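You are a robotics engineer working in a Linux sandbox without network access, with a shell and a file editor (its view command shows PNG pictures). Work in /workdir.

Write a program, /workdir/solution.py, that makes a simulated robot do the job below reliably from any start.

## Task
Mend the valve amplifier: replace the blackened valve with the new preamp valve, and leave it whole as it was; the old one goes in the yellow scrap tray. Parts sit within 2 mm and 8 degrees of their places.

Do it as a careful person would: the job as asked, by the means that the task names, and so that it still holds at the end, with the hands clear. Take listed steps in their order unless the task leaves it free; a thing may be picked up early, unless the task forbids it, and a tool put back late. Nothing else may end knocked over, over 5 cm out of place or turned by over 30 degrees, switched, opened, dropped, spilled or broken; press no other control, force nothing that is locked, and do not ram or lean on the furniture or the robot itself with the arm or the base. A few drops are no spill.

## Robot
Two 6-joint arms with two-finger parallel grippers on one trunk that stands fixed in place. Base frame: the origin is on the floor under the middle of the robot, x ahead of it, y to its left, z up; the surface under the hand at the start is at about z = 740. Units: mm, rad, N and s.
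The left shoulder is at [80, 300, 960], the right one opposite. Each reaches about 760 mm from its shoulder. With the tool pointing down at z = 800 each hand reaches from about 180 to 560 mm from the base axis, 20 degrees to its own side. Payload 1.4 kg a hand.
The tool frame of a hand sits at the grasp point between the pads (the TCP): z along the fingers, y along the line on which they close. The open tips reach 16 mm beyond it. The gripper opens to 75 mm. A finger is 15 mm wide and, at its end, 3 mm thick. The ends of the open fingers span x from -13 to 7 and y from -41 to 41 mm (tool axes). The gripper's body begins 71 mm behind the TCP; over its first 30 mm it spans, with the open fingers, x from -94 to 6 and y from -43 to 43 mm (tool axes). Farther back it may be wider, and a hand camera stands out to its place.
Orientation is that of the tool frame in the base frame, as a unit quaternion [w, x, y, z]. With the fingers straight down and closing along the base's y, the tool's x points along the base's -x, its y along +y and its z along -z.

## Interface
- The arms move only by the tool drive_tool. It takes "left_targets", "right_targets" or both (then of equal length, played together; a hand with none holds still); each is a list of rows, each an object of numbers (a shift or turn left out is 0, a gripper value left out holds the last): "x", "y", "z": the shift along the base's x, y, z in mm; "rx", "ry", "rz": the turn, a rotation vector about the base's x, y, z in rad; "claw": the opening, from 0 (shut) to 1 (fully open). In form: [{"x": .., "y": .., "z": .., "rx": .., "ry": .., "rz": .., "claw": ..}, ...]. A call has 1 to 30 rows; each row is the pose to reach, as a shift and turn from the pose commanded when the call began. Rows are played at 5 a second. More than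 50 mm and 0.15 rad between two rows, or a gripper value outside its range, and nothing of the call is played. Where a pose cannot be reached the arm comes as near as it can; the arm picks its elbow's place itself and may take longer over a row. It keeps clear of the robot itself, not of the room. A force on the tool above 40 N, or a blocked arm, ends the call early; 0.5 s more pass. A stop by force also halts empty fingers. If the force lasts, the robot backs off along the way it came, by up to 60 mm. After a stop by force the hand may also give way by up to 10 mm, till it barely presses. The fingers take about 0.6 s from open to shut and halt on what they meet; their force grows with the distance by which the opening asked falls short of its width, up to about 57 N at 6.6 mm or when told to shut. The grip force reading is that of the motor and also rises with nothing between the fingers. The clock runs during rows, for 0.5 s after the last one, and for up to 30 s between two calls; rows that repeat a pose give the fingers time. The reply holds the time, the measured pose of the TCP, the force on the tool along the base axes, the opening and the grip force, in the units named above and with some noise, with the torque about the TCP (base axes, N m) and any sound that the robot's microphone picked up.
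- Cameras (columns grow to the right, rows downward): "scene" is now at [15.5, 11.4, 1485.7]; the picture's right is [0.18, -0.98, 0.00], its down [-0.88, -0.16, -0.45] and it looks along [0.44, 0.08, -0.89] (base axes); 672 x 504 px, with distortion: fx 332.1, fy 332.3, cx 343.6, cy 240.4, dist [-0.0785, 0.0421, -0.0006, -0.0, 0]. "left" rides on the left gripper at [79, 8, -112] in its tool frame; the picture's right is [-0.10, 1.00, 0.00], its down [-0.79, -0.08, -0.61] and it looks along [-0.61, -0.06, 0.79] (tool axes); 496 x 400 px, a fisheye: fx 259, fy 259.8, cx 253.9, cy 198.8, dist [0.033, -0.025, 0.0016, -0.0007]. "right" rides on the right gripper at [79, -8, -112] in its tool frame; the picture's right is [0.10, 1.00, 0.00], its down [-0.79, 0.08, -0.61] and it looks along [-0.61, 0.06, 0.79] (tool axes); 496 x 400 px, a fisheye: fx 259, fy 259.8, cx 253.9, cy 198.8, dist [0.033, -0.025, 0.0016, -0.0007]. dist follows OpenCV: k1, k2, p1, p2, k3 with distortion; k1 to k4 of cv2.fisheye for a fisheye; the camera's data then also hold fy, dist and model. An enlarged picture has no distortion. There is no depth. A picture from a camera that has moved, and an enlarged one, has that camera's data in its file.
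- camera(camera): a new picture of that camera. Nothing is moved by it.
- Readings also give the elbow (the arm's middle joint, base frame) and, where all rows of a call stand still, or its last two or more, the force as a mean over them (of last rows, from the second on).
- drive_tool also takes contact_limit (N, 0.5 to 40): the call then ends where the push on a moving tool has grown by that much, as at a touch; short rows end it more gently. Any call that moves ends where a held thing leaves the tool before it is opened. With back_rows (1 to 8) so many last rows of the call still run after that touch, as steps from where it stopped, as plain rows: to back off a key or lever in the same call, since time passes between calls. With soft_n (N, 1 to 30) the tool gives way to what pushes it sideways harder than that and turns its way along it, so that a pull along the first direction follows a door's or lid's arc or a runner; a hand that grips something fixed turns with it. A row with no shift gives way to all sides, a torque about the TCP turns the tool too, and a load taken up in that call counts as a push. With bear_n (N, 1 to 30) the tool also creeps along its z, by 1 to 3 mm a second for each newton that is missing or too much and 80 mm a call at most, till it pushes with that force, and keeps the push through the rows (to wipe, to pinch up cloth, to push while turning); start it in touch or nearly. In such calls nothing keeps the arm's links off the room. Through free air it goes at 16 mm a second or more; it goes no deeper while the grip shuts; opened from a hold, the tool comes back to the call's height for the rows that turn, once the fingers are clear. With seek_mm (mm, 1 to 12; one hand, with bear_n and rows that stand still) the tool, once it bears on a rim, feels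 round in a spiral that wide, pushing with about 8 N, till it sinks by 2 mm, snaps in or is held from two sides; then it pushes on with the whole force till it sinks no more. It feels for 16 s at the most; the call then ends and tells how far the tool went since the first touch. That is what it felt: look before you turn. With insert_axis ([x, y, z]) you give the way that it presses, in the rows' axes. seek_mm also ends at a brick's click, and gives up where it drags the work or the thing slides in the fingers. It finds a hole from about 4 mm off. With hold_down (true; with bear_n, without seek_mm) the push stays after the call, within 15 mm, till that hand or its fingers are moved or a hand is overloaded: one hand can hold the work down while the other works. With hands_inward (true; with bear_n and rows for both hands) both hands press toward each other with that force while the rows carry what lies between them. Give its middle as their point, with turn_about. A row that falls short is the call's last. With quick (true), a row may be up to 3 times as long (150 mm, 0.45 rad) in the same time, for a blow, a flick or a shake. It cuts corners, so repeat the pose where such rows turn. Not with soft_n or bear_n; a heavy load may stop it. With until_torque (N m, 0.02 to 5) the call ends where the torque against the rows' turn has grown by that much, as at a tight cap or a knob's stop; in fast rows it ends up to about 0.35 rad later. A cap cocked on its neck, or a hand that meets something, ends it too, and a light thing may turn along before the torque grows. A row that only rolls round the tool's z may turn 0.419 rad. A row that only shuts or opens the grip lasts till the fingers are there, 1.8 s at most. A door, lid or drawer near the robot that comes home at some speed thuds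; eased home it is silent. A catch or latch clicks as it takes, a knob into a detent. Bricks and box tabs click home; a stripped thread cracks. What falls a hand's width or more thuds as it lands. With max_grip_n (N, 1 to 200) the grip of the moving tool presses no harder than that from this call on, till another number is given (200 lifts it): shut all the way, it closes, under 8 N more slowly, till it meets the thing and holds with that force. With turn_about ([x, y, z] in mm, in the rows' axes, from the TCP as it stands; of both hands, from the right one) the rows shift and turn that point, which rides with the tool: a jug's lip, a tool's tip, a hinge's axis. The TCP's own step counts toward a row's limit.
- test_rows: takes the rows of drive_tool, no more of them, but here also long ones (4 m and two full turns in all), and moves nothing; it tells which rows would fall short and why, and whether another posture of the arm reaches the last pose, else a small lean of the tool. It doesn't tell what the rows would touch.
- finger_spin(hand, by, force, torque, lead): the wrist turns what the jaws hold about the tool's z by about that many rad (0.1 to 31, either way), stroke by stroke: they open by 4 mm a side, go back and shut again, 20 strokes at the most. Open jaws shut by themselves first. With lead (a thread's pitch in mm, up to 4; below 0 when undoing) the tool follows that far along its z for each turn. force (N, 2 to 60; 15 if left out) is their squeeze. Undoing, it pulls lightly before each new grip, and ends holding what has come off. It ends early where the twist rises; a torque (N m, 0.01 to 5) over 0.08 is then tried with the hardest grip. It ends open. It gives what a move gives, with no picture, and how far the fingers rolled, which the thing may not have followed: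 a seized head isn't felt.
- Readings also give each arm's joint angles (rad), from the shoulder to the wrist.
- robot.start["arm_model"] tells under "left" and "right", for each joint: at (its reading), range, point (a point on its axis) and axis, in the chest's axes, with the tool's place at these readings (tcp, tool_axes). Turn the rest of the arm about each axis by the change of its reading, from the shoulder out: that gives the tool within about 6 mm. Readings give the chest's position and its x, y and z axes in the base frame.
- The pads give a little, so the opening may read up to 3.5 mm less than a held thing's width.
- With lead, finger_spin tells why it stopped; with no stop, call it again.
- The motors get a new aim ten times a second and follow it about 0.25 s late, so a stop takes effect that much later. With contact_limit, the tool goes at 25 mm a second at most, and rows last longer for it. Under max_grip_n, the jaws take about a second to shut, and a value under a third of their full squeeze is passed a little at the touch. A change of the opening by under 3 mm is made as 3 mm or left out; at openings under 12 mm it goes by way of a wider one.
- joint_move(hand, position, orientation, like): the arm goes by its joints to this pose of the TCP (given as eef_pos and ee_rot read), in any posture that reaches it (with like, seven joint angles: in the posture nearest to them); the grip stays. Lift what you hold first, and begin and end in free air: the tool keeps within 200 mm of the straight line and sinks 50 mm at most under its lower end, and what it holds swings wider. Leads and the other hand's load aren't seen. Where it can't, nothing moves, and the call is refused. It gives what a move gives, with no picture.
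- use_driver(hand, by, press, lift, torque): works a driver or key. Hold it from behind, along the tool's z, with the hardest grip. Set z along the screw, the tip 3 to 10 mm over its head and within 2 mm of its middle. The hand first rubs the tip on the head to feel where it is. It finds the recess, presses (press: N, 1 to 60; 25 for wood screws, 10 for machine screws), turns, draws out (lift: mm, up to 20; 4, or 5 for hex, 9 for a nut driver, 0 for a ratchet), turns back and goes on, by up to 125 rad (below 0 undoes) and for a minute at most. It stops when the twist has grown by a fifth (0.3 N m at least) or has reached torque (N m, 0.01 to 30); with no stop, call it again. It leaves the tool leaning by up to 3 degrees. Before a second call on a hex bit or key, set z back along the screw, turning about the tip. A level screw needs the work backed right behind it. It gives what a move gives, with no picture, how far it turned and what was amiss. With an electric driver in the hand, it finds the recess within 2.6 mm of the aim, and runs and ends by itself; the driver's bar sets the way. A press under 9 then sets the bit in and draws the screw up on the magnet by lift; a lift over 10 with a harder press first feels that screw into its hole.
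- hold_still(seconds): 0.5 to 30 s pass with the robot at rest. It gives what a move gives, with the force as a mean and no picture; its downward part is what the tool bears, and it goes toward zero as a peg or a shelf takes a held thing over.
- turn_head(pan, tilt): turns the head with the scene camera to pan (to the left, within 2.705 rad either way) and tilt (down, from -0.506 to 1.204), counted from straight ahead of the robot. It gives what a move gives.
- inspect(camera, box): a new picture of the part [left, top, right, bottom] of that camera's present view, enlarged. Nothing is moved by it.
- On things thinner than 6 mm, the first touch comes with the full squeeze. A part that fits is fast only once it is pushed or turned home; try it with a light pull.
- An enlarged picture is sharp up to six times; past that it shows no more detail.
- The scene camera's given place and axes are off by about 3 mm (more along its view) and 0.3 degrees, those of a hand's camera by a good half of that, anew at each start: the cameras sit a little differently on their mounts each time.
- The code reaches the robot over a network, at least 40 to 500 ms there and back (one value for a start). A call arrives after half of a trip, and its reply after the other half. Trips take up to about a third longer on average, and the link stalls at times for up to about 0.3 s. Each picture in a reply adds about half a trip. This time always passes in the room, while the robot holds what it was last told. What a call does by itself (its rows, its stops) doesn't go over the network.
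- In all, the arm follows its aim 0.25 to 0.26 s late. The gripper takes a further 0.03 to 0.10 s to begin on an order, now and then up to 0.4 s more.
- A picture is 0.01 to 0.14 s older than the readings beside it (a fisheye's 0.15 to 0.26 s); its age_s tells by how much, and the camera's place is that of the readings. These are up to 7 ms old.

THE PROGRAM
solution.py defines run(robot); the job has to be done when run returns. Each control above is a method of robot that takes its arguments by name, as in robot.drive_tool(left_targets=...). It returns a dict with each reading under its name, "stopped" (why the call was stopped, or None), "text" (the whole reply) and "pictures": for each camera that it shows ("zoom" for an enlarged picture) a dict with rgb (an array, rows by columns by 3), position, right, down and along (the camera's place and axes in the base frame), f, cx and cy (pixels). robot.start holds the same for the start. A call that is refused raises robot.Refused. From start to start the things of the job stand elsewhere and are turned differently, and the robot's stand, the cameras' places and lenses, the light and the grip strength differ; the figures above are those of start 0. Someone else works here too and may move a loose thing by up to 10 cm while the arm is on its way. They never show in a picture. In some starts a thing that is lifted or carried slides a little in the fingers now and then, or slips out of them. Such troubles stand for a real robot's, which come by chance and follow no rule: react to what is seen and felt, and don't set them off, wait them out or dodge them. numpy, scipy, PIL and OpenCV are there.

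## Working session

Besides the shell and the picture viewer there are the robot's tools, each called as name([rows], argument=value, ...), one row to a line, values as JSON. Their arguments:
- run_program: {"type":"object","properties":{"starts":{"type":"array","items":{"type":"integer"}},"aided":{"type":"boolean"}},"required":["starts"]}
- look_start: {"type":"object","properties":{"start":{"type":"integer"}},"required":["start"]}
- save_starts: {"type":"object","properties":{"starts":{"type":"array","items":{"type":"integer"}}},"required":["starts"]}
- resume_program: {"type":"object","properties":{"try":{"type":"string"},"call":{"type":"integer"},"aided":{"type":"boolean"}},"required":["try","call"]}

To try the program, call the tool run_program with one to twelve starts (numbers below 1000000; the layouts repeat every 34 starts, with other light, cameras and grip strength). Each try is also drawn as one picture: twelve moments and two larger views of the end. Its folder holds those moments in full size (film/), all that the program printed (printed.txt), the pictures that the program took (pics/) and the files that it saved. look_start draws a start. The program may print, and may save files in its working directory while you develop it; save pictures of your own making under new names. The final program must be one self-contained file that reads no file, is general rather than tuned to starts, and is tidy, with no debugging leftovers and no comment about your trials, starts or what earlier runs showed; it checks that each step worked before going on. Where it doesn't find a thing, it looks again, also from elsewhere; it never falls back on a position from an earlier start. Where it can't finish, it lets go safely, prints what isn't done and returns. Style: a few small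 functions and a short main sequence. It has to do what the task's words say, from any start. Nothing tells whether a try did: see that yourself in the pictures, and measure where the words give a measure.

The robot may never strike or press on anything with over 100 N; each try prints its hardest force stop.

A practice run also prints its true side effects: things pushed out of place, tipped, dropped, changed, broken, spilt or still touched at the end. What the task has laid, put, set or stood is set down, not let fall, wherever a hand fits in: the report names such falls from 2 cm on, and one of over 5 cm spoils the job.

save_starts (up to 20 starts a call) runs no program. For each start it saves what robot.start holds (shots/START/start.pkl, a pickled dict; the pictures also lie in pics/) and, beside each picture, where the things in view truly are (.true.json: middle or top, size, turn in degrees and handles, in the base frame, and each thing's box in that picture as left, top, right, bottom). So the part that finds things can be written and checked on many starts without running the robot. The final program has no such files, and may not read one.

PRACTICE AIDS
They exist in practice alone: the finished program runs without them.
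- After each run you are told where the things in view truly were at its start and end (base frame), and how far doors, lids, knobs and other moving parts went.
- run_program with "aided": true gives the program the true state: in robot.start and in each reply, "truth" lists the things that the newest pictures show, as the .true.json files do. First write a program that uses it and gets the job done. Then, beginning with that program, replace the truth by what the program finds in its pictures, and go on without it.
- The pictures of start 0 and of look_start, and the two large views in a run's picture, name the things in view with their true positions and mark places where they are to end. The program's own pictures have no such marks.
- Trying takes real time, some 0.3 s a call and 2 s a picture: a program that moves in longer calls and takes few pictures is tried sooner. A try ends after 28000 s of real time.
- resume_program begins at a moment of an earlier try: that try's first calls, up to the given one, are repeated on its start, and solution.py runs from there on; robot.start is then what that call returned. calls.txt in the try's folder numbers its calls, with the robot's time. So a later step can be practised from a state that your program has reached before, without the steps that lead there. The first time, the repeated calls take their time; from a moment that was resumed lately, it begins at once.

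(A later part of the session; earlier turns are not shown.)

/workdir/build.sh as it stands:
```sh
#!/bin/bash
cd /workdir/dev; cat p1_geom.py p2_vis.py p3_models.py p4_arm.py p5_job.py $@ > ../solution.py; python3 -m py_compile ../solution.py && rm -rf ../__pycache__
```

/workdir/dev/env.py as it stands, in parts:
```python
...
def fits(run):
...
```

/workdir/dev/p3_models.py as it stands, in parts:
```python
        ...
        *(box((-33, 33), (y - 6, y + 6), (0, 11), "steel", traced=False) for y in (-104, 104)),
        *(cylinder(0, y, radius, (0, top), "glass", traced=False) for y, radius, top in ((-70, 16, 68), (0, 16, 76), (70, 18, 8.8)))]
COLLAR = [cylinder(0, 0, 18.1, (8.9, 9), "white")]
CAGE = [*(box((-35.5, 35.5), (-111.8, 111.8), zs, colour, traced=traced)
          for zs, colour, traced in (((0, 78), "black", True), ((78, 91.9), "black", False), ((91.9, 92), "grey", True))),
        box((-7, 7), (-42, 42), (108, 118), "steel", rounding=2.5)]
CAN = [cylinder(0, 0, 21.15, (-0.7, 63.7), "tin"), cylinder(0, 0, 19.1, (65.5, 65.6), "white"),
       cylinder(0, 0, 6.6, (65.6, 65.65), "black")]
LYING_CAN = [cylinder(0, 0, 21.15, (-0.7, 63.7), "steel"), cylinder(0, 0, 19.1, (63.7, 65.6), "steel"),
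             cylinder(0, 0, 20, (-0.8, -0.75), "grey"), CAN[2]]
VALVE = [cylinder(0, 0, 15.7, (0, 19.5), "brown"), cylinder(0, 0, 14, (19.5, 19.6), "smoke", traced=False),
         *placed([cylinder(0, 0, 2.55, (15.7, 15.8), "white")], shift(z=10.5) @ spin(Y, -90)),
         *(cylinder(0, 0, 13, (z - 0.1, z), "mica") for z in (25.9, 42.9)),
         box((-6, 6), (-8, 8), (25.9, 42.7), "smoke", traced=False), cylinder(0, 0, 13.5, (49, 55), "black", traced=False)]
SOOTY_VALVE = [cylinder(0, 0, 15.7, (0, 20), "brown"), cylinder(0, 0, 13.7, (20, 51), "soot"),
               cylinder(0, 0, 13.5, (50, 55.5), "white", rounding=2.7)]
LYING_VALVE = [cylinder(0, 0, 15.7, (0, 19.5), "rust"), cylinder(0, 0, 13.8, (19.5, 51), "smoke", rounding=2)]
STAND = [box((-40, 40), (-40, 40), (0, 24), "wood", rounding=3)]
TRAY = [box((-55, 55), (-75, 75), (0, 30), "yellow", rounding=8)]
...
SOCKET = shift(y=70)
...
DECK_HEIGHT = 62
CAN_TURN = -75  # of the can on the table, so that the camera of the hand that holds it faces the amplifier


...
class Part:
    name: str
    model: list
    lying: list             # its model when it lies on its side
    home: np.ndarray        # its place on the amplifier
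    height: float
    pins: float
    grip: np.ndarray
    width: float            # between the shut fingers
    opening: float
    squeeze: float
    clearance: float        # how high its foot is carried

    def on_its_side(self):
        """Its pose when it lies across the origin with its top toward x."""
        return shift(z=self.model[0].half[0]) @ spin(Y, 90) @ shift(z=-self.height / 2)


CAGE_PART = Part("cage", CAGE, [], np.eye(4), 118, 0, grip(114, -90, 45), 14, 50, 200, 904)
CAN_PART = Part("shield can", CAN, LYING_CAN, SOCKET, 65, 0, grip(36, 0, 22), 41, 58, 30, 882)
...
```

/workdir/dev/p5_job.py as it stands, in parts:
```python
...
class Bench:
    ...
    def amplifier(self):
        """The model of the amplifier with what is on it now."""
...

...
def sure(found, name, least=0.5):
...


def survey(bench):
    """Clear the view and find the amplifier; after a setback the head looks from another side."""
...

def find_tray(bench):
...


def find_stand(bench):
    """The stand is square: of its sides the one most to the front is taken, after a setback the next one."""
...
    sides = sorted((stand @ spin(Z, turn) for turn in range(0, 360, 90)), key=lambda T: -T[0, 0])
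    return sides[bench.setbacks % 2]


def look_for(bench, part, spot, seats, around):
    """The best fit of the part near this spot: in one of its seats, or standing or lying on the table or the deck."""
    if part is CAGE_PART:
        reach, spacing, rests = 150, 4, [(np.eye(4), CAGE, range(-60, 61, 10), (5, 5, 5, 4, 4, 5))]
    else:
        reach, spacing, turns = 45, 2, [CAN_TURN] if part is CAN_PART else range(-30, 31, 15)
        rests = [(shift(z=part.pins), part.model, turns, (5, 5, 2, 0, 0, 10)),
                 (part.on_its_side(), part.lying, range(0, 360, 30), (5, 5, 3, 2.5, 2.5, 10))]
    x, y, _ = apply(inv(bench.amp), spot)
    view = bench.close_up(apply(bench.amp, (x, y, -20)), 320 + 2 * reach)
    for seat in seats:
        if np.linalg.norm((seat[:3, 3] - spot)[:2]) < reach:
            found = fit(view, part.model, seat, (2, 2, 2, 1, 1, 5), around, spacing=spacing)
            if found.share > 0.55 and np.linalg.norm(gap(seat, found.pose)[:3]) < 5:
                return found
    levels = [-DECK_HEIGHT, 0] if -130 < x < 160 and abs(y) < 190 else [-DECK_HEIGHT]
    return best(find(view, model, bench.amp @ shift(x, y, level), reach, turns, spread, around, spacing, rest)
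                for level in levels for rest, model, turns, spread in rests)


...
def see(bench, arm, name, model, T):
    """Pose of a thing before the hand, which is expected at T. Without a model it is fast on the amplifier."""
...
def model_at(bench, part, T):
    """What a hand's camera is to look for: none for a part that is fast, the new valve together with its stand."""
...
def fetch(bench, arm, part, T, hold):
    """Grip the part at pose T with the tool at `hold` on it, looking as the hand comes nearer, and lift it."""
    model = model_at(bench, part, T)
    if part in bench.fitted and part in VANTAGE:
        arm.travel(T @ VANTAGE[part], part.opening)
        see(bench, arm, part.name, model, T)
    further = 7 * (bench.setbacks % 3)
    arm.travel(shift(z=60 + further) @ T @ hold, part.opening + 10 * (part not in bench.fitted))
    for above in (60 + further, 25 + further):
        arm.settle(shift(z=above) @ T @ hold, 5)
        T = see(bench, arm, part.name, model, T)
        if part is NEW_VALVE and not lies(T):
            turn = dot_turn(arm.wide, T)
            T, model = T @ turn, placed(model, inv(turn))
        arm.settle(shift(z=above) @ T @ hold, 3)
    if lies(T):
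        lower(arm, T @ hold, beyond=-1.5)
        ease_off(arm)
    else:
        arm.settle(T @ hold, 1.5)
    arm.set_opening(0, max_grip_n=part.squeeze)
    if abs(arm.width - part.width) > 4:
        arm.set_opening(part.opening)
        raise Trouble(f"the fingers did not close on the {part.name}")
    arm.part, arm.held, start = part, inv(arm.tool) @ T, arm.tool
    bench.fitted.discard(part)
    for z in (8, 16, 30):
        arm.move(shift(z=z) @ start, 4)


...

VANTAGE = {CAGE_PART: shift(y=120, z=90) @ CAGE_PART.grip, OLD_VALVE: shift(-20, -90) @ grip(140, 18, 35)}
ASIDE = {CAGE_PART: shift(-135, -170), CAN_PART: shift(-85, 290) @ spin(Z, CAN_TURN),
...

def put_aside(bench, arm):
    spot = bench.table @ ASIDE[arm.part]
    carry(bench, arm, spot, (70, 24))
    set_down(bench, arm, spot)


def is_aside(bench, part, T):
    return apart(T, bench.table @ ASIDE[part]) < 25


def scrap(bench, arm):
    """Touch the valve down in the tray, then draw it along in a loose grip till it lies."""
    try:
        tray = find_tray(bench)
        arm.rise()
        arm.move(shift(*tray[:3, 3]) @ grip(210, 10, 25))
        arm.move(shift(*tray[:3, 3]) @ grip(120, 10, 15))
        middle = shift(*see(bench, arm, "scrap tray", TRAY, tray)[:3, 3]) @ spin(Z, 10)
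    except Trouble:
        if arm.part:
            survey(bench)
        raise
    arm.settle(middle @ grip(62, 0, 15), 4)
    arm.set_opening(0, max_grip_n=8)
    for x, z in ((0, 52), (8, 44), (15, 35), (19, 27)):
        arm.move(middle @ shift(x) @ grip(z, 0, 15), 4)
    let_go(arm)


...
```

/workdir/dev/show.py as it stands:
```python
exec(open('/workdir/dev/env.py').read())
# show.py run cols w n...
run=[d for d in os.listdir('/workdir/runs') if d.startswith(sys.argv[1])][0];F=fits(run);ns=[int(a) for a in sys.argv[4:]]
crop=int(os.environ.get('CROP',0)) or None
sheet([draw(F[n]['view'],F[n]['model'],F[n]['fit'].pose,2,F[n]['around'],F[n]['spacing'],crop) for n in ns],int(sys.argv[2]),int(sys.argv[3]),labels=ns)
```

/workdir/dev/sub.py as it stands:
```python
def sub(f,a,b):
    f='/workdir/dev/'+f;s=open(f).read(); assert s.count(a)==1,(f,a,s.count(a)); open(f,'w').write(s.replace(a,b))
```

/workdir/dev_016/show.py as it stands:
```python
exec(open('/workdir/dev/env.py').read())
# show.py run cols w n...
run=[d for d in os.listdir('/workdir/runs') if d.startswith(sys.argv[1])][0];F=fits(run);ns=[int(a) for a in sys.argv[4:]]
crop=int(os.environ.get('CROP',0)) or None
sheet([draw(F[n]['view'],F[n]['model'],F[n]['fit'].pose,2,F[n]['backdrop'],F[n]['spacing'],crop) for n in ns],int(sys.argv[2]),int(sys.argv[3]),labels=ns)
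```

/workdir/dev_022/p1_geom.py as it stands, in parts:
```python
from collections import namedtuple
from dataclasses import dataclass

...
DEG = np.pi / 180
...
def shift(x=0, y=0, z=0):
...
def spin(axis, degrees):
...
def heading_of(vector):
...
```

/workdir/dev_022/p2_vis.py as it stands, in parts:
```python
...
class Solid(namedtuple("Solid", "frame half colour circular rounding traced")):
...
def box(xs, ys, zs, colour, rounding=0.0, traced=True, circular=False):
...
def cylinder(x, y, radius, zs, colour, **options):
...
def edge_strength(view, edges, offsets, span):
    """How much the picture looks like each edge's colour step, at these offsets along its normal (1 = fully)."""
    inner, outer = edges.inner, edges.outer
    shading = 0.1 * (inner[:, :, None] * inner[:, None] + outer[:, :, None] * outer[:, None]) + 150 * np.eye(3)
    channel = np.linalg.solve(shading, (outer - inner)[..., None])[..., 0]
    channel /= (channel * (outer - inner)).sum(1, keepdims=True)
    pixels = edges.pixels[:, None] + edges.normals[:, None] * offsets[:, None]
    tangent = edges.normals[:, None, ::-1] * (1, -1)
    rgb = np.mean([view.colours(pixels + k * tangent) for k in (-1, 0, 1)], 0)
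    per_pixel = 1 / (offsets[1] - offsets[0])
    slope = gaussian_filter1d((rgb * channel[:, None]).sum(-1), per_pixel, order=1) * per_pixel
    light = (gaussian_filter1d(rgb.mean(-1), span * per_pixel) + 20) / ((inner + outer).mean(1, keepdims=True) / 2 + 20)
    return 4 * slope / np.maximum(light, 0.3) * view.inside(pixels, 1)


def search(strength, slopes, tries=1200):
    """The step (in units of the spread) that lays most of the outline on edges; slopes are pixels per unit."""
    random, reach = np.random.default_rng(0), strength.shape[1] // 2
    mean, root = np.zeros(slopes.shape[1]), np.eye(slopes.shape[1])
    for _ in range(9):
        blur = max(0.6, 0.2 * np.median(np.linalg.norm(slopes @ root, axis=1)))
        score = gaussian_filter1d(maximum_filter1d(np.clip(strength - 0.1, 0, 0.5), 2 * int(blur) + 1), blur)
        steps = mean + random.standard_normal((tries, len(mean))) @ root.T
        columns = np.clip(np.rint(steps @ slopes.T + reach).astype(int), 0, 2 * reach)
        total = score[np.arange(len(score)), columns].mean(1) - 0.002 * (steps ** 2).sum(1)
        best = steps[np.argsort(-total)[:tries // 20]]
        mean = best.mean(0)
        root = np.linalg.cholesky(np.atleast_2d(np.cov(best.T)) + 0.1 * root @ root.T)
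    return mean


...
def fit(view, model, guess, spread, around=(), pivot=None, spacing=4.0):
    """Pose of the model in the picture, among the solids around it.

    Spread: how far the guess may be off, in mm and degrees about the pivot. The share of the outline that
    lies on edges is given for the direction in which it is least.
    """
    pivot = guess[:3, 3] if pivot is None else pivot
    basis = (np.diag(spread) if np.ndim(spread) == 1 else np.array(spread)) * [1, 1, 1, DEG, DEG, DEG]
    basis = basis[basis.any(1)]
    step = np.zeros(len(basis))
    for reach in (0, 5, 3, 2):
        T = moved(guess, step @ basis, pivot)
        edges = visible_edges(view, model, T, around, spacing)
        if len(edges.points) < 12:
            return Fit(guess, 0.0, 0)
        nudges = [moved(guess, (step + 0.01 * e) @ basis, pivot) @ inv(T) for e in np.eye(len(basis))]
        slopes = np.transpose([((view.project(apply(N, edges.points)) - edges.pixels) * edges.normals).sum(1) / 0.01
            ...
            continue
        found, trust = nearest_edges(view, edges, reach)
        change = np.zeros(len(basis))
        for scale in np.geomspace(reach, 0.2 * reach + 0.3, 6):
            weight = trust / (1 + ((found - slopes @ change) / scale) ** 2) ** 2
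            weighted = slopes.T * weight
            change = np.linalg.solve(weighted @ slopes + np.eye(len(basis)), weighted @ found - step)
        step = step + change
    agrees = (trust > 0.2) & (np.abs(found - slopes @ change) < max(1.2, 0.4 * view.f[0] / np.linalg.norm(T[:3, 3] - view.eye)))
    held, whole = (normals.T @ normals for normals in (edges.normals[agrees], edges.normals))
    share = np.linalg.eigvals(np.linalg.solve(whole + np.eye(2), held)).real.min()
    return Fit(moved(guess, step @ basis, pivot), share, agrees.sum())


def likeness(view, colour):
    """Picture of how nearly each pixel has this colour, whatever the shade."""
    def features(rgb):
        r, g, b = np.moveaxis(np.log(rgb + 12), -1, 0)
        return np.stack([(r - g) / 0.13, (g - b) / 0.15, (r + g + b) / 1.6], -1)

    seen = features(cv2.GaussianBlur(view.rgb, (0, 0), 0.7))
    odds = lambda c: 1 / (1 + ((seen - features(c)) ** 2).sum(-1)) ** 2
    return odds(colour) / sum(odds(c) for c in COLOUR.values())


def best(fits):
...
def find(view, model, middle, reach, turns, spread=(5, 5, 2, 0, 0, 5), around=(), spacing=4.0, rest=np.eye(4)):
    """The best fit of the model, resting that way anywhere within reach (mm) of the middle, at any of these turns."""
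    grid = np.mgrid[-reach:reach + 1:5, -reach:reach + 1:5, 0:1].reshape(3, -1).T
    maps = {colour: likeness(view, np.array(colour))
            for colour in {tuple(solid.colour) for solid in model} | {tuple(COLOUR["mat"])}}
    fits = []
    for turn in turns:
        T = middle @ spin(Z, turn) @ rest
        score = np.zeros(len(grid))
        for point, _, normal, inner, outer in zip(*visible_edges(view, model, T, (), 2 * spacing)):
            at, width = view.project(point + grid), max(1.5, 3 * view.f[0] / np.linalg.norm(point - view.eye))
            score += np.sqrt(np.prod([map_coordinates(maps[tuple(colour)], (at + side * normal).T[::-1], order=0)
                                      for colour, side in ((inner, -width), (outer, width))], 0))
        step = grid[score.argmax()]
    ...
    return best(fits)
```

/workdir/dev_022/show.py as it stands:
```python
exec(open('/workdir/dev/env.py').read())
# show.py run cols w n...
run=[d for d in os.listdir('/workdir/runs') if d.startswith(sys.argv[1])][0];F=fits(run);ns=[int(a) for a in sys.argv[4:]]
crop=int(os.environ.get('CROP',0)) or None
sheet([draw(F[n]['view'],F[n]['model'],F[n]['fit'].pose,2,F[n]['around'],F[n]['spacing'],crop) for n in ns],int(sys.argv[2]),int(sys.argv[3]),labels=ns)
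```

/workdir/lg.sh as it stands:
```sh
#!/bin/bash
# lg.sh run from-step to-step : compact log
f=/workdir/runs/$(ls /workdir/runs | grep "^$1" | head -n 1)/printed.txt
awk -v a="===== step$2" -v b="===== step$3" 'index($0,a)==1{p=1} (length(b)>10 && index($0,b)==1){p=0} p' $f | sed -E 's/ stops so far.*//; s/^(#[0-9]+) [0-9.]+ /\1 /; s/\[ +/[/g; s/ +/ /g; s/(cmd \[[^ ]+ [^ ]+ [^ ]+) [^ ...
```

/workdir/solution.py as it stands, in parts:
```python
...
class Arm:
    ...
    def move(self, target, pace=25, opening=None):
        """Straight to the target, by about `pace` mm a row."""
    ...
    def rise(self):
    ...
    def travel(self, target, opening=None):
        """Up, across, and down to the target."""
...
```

View /workdir/runs/024_start81/film.png

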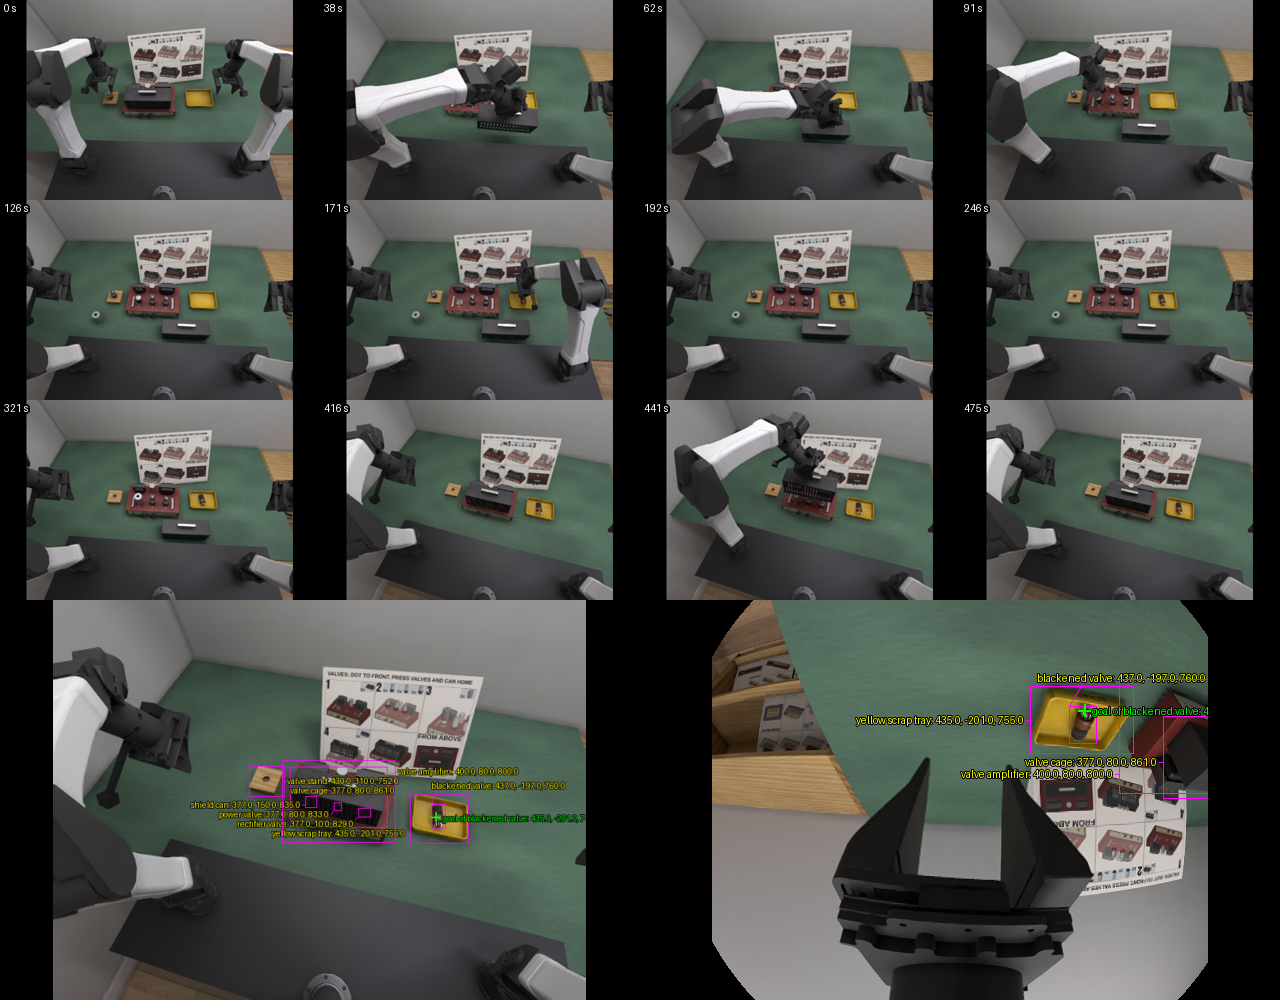

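```bash
cd /workdir && ./lg.sh 024_start81 5 | grep -vE "best<see_load|anchor" | cut -c1-185 | sed -n '1,16p'; python3 dev/show.py 024_start81 2 700 91 102; for d in runs/02[34]_*; do ./lg.sh $(basename $d) 5 | grep -E "fit[0-9]+ see_load<carry" | head -n 1 | sed -E 's/.* d //' ; done
```

```text
===== step5 after call 230 cpu 37
--- survey step5 after call 230
 fit82 survey<survey [374.2 75.2 799.7 0. 0. -0.3] d [0. 0. -0. 0. 0. -0.] share 0.78 n 383
 fit83 best<look_for<locate [245.4 -95.4 736.9 -1.1 -1.9 -0.5] d [0.9 -3.5 -0.8 -1.3 -1.8 9.8] share 0.78 n 245
#235 l move<travel<fetch [241.2 -91.9 948. ] cmd [-26.5 -515.1 -51.1] short [0.4 -1.3 2.] F [-1.8 4.5 -1.3] w 61.2 0.0
#236 l move<travel<fetch [242.3 -94.1 912.8] cmd [0.4 -1.3 -37.2] short [-0.7 0.9 -2.] F [-0.5 0.4 2.1] w 61.2 0.0
 fit87 see<fetch [222.7 -100.5 747.6 -0.7 5.4 -0.7] d [-22.7 -5.1 10.7 0.4 7.3 -0.3] share 0.81 n 167
#238 l move<settle<fetch [235.6 -102.5 922.9] cmd [-8.9 -5.1 8.3] short [-2.2 3.3 -1.8] F [-2.1 3.2 -0.7] w 61.2 0.0
#239 l move<settle<fetch [233.3 -99.4 920.8] cmd [-2.2 3.3 -1.8] short [0.1 0.2 0.3] F [-1. 1.5 0.2] w 61.2 0.1
#240 l move<settle<fetch [231. -97.2 884.9] cmd [0.1 0.2 -34.7] short [2.4 -2. 1.2] F [0.5 0.6 1.4] w 61.2 0.1
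 fit91 see<fetch [226.2 -98.1 745.3 -0.2 4.5 -0.5] d [3.5 2.4 -2.3 0.5 -0.9 0.3] share 0.93 n 190
#242 l move<settle<fetch [232.9 -98.5 883.9] cmd [4.1 -0.6 -0.9] short [2.2 0.7 0.1] F [-0.2 -0.2 1.1] w 61.2 0.1
#243 l move<settle<fetch [235.2 -97.7 859.7] cmd [2.2 0.7 -24.9] short [-0.1 -0.1 -0.7] F [1.2 0. 1.7] w 61.2 0.0
#244 l set_opening<fetch [234.2 -97.7 858.5] cmd [0. 0. 0.] short [1. 0. 1.2] F [-2.5 4.4 -0.2] w 13.9 54.6
#245 l move<fetch [234.3 -95.9 861.6] cmd [0. 0. 8.] short [-0.1 -1.8 4.9] F [2.4 -2.9 -4.7] w 13.9 55.0
#246 l move<fetch [233.3 -92.7 869.5] cmd [-0.1 -1.8 12.9] short [0.9 -5. 5.] F [-0.2 -1.3 -7.1] w 13.9 54.8
[16.1 11.1 -11.8 2.8 -1.6 0.7] share 0.85 n 192
[9.2 8.4 -6.4 1.7 -1.5 0.4] share 0.61 n 172
[2.1 -3.6 -4.8 1.1 -0.6 0.3] share 0.81 n 208
[4.7 11.3 -15.4 3.4 1.2 0. ] share 0.93 n 201
[3.1 7.2 -6.7 1.8 0.2 0.5] share 0.92 n 215
[-10.7 -7.6 -1.4 -1. 1.7 0.5] share 0.84 n 207
[5.5 -4.6 -4.5 -0.6 -1.6 1.5] share 0.92 n 202
[-3. -1.7 -4.2 0.4 0.4 0.5] share 0.96 n 211
[-12.6 3.1 -3.2 1.8 2.4 -0.1] share 0.86 n 201
[-8.3 -7.7 1.2 -0.4 1.7 0.4] share 0.93 n 209
[-16.1 -0.8 4.3 1.4 3.8 -1.2] share 0.80 n 199
[-4.8 -4.6 -2.2 0.1 0.4 0.7] share 0.81 n 207
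[11.3 5.7 -10.9 2.4 -1.8 0.3] share 0.84 n 196
[12.5 8.3 -9.3 2. -1.4 0.8] share 0.92 n 200
[0.2 -1.7 -3.7 1.3 -0.7 0.7] share 0.84 n 208
[3.6 12.3 -12.2 3.1 1.9 0. ] share 0.88 n 196
[0.3 2.3 -1.9 0.5 1.1 0.2] share 0.91 n 201
[15.4 1.1 -10.2 1.2 -3.4 0.7] share 0.91 n 197
[-3.5 12.4 -5.4 2.6 3. -0.3] share 0.82 n 196
[0.6 9.6 -6.5 3.7 0.9 -0.6] share 0.85 n 173
[-6.6 4. 0.5 0.7 2.7 -0.1] share 0.80 n 191
[10.4 6.2 -12.7 2.3 -1.7 0.8] share 0.87 n 200
[-13.6 -0.7 -1.5 0.8 3.4 -0.2] share 0.89 n 202
[9.8 0.2 -8.9 0.4 -2.9 1.7] share 0.93 n 205
```

View /workdir/pics/a.png

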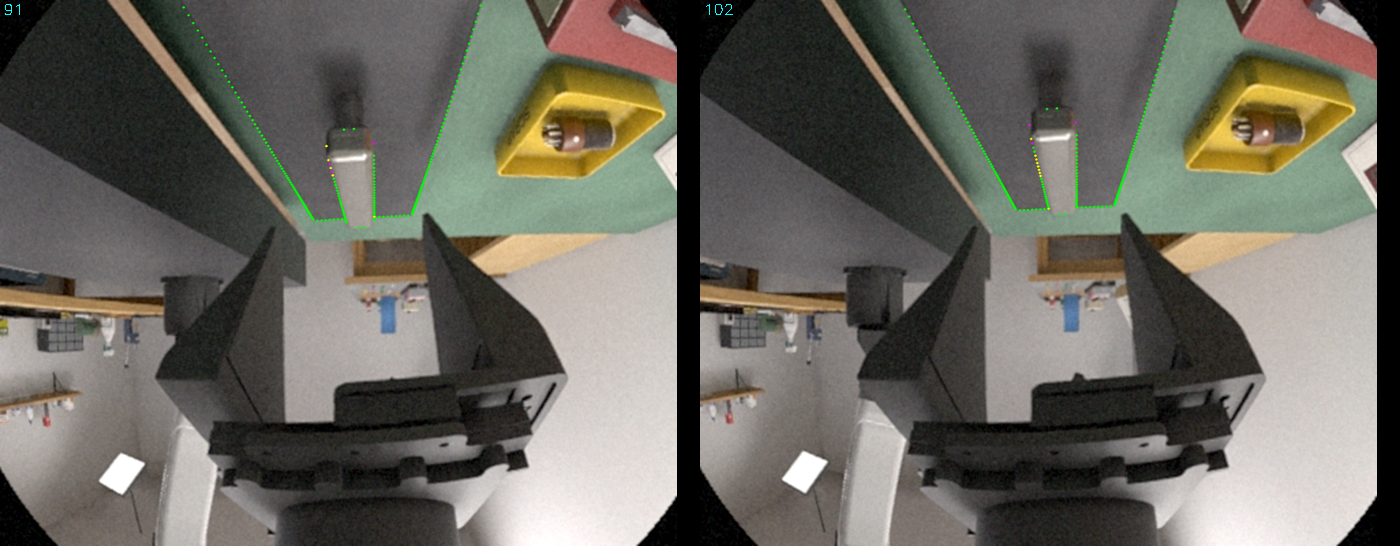

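```bash
cd /workdir && cat > dev/t24.py <<'E'
import re,glob
for d in sorted(glob.glob('/workdir/runs/0*_start*')):
    try: L=open(d+'/printed.txt').read()
    except: continue
    m=re.search(r'truth.*?cage \[(-?\d+), (-?\d+), (\d+)\]',L)
    for name,z in (('cage',799),('shield',773)):
        seq=[tuple(map(int,x)) for x in re.findall(name+r' \[(-?\d+), (-?\d+), (\d+)\] (-?\d+)',L)]
        runs=[];cur=[]
        for s in seq:
            if abs(s[2]-z)<=1: cur.append(s)
            elif cur: runs.append(cur);cur=[]
        if cur: runs.append(cur)
        for r in runs:
            a,b=r[0],r[-1]
            if abs(a[0]-b[0])+abs(a[1]-b[1])>20: print(d.split('/')[-1],name,a[:2],'->',b[:2],'d',(b[0]-a[0],b[1]-a[1]),'turn',b[3]-a[3])
E
python3 dev/t24.py | sort -k2,2
```

```text
014_start9 cage (288, -194) -> (293, -275) d (5, -81) turn 0
021_start43 cage (295, -193) -> (296, -132) d (1, 61) turn 0
023_start75 cage (296, -90) -> (267, -174) d (-29, -84) turn 0
024_start80 cage (243, -145) -> (204, -96) d (-39, 49) turn 2
021_start39 shield (313, 191) -> (343, 185) d (30, -6) turn 4
021_start40 shield (263, 90) -> (308, 156) d (45, 66) turn -3
021_start46 shield (263, 141) -> (269, 219) d (6, 78) turn 1
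022_start12 shield (292, 316) -> (242, 322) d (-50, 6) turn 0
022_start51 shield (342, 315) -> (348, 406) d (6, 91) turn -5
022_start8 shield (294, 316) -> (329, 393) d (35, 77) turn 2
023_start68 shield (341, 316) -> (271, 289) d (-70, -27) turn 0
023_start69 shield (294, 368) -> (355, 434) d (61, 66) turn -6
023_start70 shield (395, 316) -> (449, 349) d (54, 33) turn 6
```

```bash
cd /workdir && python3 - <<'E'
exec(open('dev/sub.py').read())
J='p5_job.py'
sub('p1_geom.py','from collections import namedtuple\n','''"""Mend the valve amplifier.

The cage and the shield can are set aside, the blackened valve is laid in the scrap tray, the new valve is pressed
home with its dot to the front, and the can and the cage go back on.

Things are found by fitting the outlines of simple solid models to the pictures. The head camera finds them on the
table; the hand cameras correct the arms' readings against the amplifier and show how a part sits in the fingers.
"""
from collections import namedtuple
''')
V='p2_vis.py'
sub(V,'''        best = steps[np.argsort(-total)[:tries // 20]]
        mean = best.mean(0)
        root = np.linalg.cholesky(np.atleast_2d(np.cov(best.T)) + 0.1 * root @ root.T)''','''        leaders = steps[np.argsort(-total)[:tries // 20]]
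        mean = leaders.mean(0)
        root = np.linalg.cholesky(np.atleast_2d(np.cov(leaders.T)) + 0.1 * root @ root.T)''')
sub(V,'''    basis = (np.diag(spread) if np.ndim(spread) == 1 else np.array(spread)) * [1, 1, 1, DEG, DEG, DEG]
''','''    basis = np.diag(spread) * [1, 1, 1, DEG, DEG, DEG]
''')
sub(V,'''    agrees = (trust > 0.2) & (np.abs(found - slopes @ change) < max(1.2, 0.4 * view.f[0] / np.linalg.norm(T[:3, 3] - view.eye)))
''','''    tolerance = max(1.2, 0.4 * view.f[0] / np.linalg.norm(T[:3, 3] - view.eye))
    agrees = (trust > 0.2) & (np.abs(found - slopes @ change) < tolerance)
''')
sub(V,'''    seen = features(cv2.GaussianBlur(view.rgb, (0, 0), 0.7))
    odds = lambda c: 1 / (1 + ((seen - features(c)) ** 2).sum(-1)) ** 2
''','''    def odds(rgb):
        return 1 / (1 + ((seen - features(rgb)) ** 2).sum(-1)) ** 2

    seen = features(cv2.GaussianBlur(view.rgb, (0, 0), 0.7))
''')
sub(V,'''    light = (gaussian_filter1d(rgb.mean(-1), span * per_pixel) + 20) / ((inner + outer).mean(1, keepdims=True) / 2 + 20)
''','''    expected = (inner + outer).mean(1, keepdims=True) / 2
    light = (gaussian_filter1d(rgb.mean(-1), span * per_pixel) + 20) / (expected + 20)
''')
sub(V,'''    """The best fit of the model, resting that way anywhere within reach (mm) of the middle, at any of these turns."""''','''    """The best fit of the model, resting that way within reach (mm) of the middle, at any of these turns."""''')
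M='p3_models.py'
sub(M,'''        *(cylinder(0, y, radius, (0, top), "glass", traced=False) for y, radius, top in ((-70, 16, 68), (0, 16, 76), (70, 18, 8.8)))]''','''        *(cylinder(0, y, radius, (0, top), "glass", traced=False)
          for y, radius, top in ((-70, 16, 68), (0, 16, 76), (70, 18, 8.8)))]''')
sub(M,'''CAGE = [*(box((-35.5, 35.5), (-111.8, 111.8), zs, colour, traced=traced)
          for zs, colour, traced in (((0, 78), "black", True), ((78, 91.9), "black", False), ((91.9, 92), "grey", True))),
''','''CAGE = [box((-35.5, 35.5), (-111.8, 111.8), (0, 78), "black"),
        box((-35.5, 35.5), (-111.8, 111.8), (78, 91.9), "black", traced=False),
        box((-35.5, 35.5), (-111.8, 111.8), (91.9, 92), "grey"),
''')
sub(M,'''         box((-6, 6), (-8, 8), (25.9, 42.7), "smoke", traced=False), cylinder(0, 0, 13.5, (49, 55), "black", traced=False)]''','''         box((-6, 6), (-8, 8), (25.9, 42.7), "smoke", traced=False),
         cylinder(0, 0, 13.5, (49, 55), "black", traced=False)]''')
sub(M,'''STAND = [''','''LYING_SOOTY_VALVE = LYING_VALVE[:1] + SOOTY_VALVE[1:]
STAND = [''')
sub(M,'''    height: float
    pins: float
    grip: np.ndarray
    width: float            # between the shut fingers
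    opening: float
    squeeze: float
''','''    aside: np.ndarray       # its place on the table, should it have to wait
    height: float
    pins: float             # how far they stand out under it
    grip: np.ndarray        # the tool's pose on it
    width: float            # between the shut fingers
    opening: float
    squeeze: float
''')
s=open('dev/'+M).read()
s=s[:s.index('CAGE_PART = Part(')]+'''CAGE_PART = Part("cage", CAGE, [], np.eye(4), shift(-135, -170), height=118, pins=0,
                 grip=grip(114, -90, 45), width=14, opening=50, squeeze=200, clearance=904)
CAN_PART = Part("shield can", CAN, LYING_CAN, SOCKET, shift(-85, 290) @ spin(Z, -75), height=65, pins=0,
                grip=grip(36, 0, 22), width=41, opening=58, squeeze=30, clearance=882)
OLD_VALVE = Part("blackened valve", SOOTY_VALVE, LYING_SOOTY_VALVE, SOCKET, shift(-100, -380), height=56, pins=13,
                 grip=grip(45, 18, 55), width=28, opening=44, squeeze=30, clearance=915)
NEW_VALVE = Part("new valve", VALVE, LYING_VALVE, SOCKET, shift(-110, 180), height=56, pins=13,
                 grip=grip(40, -10, 22), width=28, opening=56, squeeze=35, clearance=852)

# From the grip on these parts a hand's camera sees little of the amplifier, so it first looks from here.
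VANTAGE = {CAGE_PART: shift(y=120, z=90) @ CAGE_PART.grip, OLD_VALVE: shift(-20, -90) @ grip(140, 18, 35)}
'''
s=s.replace('CAN_TURN = -75  # of the can on the table, so that the camera of the hand that holds it faces the amplifier\n','')
open('dev/'+M,'w').write(s)
s=open('dev/'+J).read()
a=s.index('VANTAGE = {');b=s.index('def put_aside')
s=s[:a]+s[b:]
s=s.replace('ASIDE[arm.part]','arm.part.aside').replace('ASIDE[part]','part.aside').replace('[CAN_TURN] if','[heading_of(part.aside[:, 0])] if')
open('dev/'+J,'w').write(s)
sub(J,'''def find_tray(bench):
    return sure(find(bench.wide, TRAY, bench.table @ shift(60, -270), 190, range(-90, 90, 10)), "scrap tray")
''','''def find_on_table(bench, name, model, y, turns):
    """Pose of a thing beside the amplifier, or failing that anywhere about it."""
    found = find(bench.wide, model, bench.table @ shift(55, y), 190, turns)
    return sure(found if found.share >= 0.5 else find(bench.wide, model, bench.table, 500, turns), name)


def find_tray(bench):
    return find_on_table(bench, "scrap tray", TRAY, -270, range(-90, 90, 10))
''')
sub(J,'''    stand = sure(find(bench.wide, STAND, bench.table @ shift(50, 260), 190, range(-45, 45, 10)), "valve stand")
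''','''    stand = find_on_table(bench, "valve stand", STAND, 260, range(-45, 45, 10))
''')
sub(J,'''    model = model_at(bench, part, T)
    if part in bench.fitted and part in VANTAGE:
        arm.travel(T @ VANTAGE[part], part.opening)
        see(bench, arm, part.name, model, T)
    further = 7 * (bench.setbacks % 3)
    arm.travel(shift(z=60 + further) @ T @ hold, part.opening + 10 * (part not in bench.fitted))
    for above in (60 + further, 25 + further):
''','''    model, heights = model_at(bench, part, T), np.array([60, 25]) + 7 * (bench.setbacks % 3)
    if part in bench.fitted and part in VANTAGE:
        arm.travel(T @ VANTAGE[part], part.opening)
        see(bench, arm, part.name, model, T)
        heights[0] -= 14
    arm.travel(shift(z=heights[0]) @ T @ hold, part.opening + 10 * (part not in bench.fitted))
    for above in heights:
''')
sub(J,'''    try:
        tray = find_tray(bench)
        arm.rise()
        arm.move(shift(*tray[:3, 3]) @ grip(210, 10, 25))
        arm.move(shift(*tray[:3, 3]) @ grip(120, 10, 15))
        middle = shift(*see(bench, arm, "scrap tray", TRAY, tray)[:3, 3]) @ spin(Z, 10)
    except Trouble:
        if arm.part:
            survey(bench)
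        raise
''','''    if bench.setbacks:
        survey(bench)
    tray = find_tray(bench)
    arm.rise()
    arm.move(shift(*tray[:3, 3]) @ grip(210, 10, 25))
    arm.move(shift(*tray[:3, 3]) @ grip(120, 10, 15))
    middle = shift(*see(bench, arm, "scrap tray", TRAY, tray)[:3, 3]) @ spin(Z, 10)
''')
E
./build.sh; awk 'length>120{print FILENAME": "FNR": "length}' solution.py; python3 -m pyflakes solution.py 2>&1 | head; wc -l solution.py; sed -n '/^def look_for/,/^def locate/p' solution.py
```

```text
python3.13: No module named pyflakes
967 solution.py
def look_for(bench, part, spot, seats, around):
    """The best fit of the part near this spot: in one of its seats, or standing or lying on the table or the deck."""
    if part is CAGE_PART:
        reach, spacing, rests = 150, 4, [(np.eye(4), CAGE, range(-60, 61, 10), (5, 5, 5, 4, 4, 5))]
    else:
        reach, spacing, turns = 45, 2, [heading_of(part.aside[:, 0])] if part is CAN_PART else range(-30, 31, 15)
        rests = [(shift(z=part.pins), part.model, turns, (5, 5, 2, 0, 0, 10)),
                 (part.on_its_side(), part.lying, range(0, 360, 30), (5, 5, 3, 2.5, 2.5, 10))]
    x, y, _ = apply(inv(bench.amp), spot)
    view = bench.close_up(apply(bench.amp, (x, y, -20)), 320 + 2 * reach)
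    for seat in seats:
        if np.linalg.norm((seat[:3, 3] - spot)[:2]) < reach:
            found = fit(view, part.model, seat, (2, 2, 2, 1, 1, 5), around, spacing=spacing)
            if found.share > 0.55 and np.linalg.norm(gap(seat, found.pose)[:3]) < 5:
                return found
    levels = [-DECK_HEIGHT, 0] if -130 < x < 160 and abs(y) < 190 else [-DECK_HEIGHT]
    return best(find(view, model, bench.amp @ shift(x, y, level), reach, turns, spread, around, spacing, rest)
                for level in levels for rest, model, turns, spread in rests)


def locate(bench, part):
```

```bash
cd /workdir && ./build.sh pz_debug.py && python3 - <<'E'
import ast,builtins
src=open('/workdir/solution.py').read().split('# ---- development logging')[0]
t=ast.parse(src)
loads={n.id for n in ast.walk(t) if isinstance(n,ast.Name) and isinstance(n.ctx,ast.Load)}|{n.attr for n in ast.walk(t) if isinstance(n,ast.Attribute)}
defs={n.id for n in ast.walk(t) if isinstance(n,ast.Name) and isinstance(n.ctx,ast.Store)}|{n.name for n in ast.walk(t) if isinstance(n,(ast.FunctionDef,ast.ClassDef))}|{a.asname or a.name for n in ast.walk(t) if isinstance(n,(ast.Import,ast.ImportFrom)) for a in n.names}|{n.arg for n in ast.walk(t) if isinstance(n,ast.arg)}
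print('unused',defs-loads)
print('undefined',{n.id for n in ast.walk(t) if isinstance(n,ast.Name)}-defs-set(dir(builtins)))
E
```

```text
unused {'_', 'run', '__init__'}
undefined {'trouble'}
```

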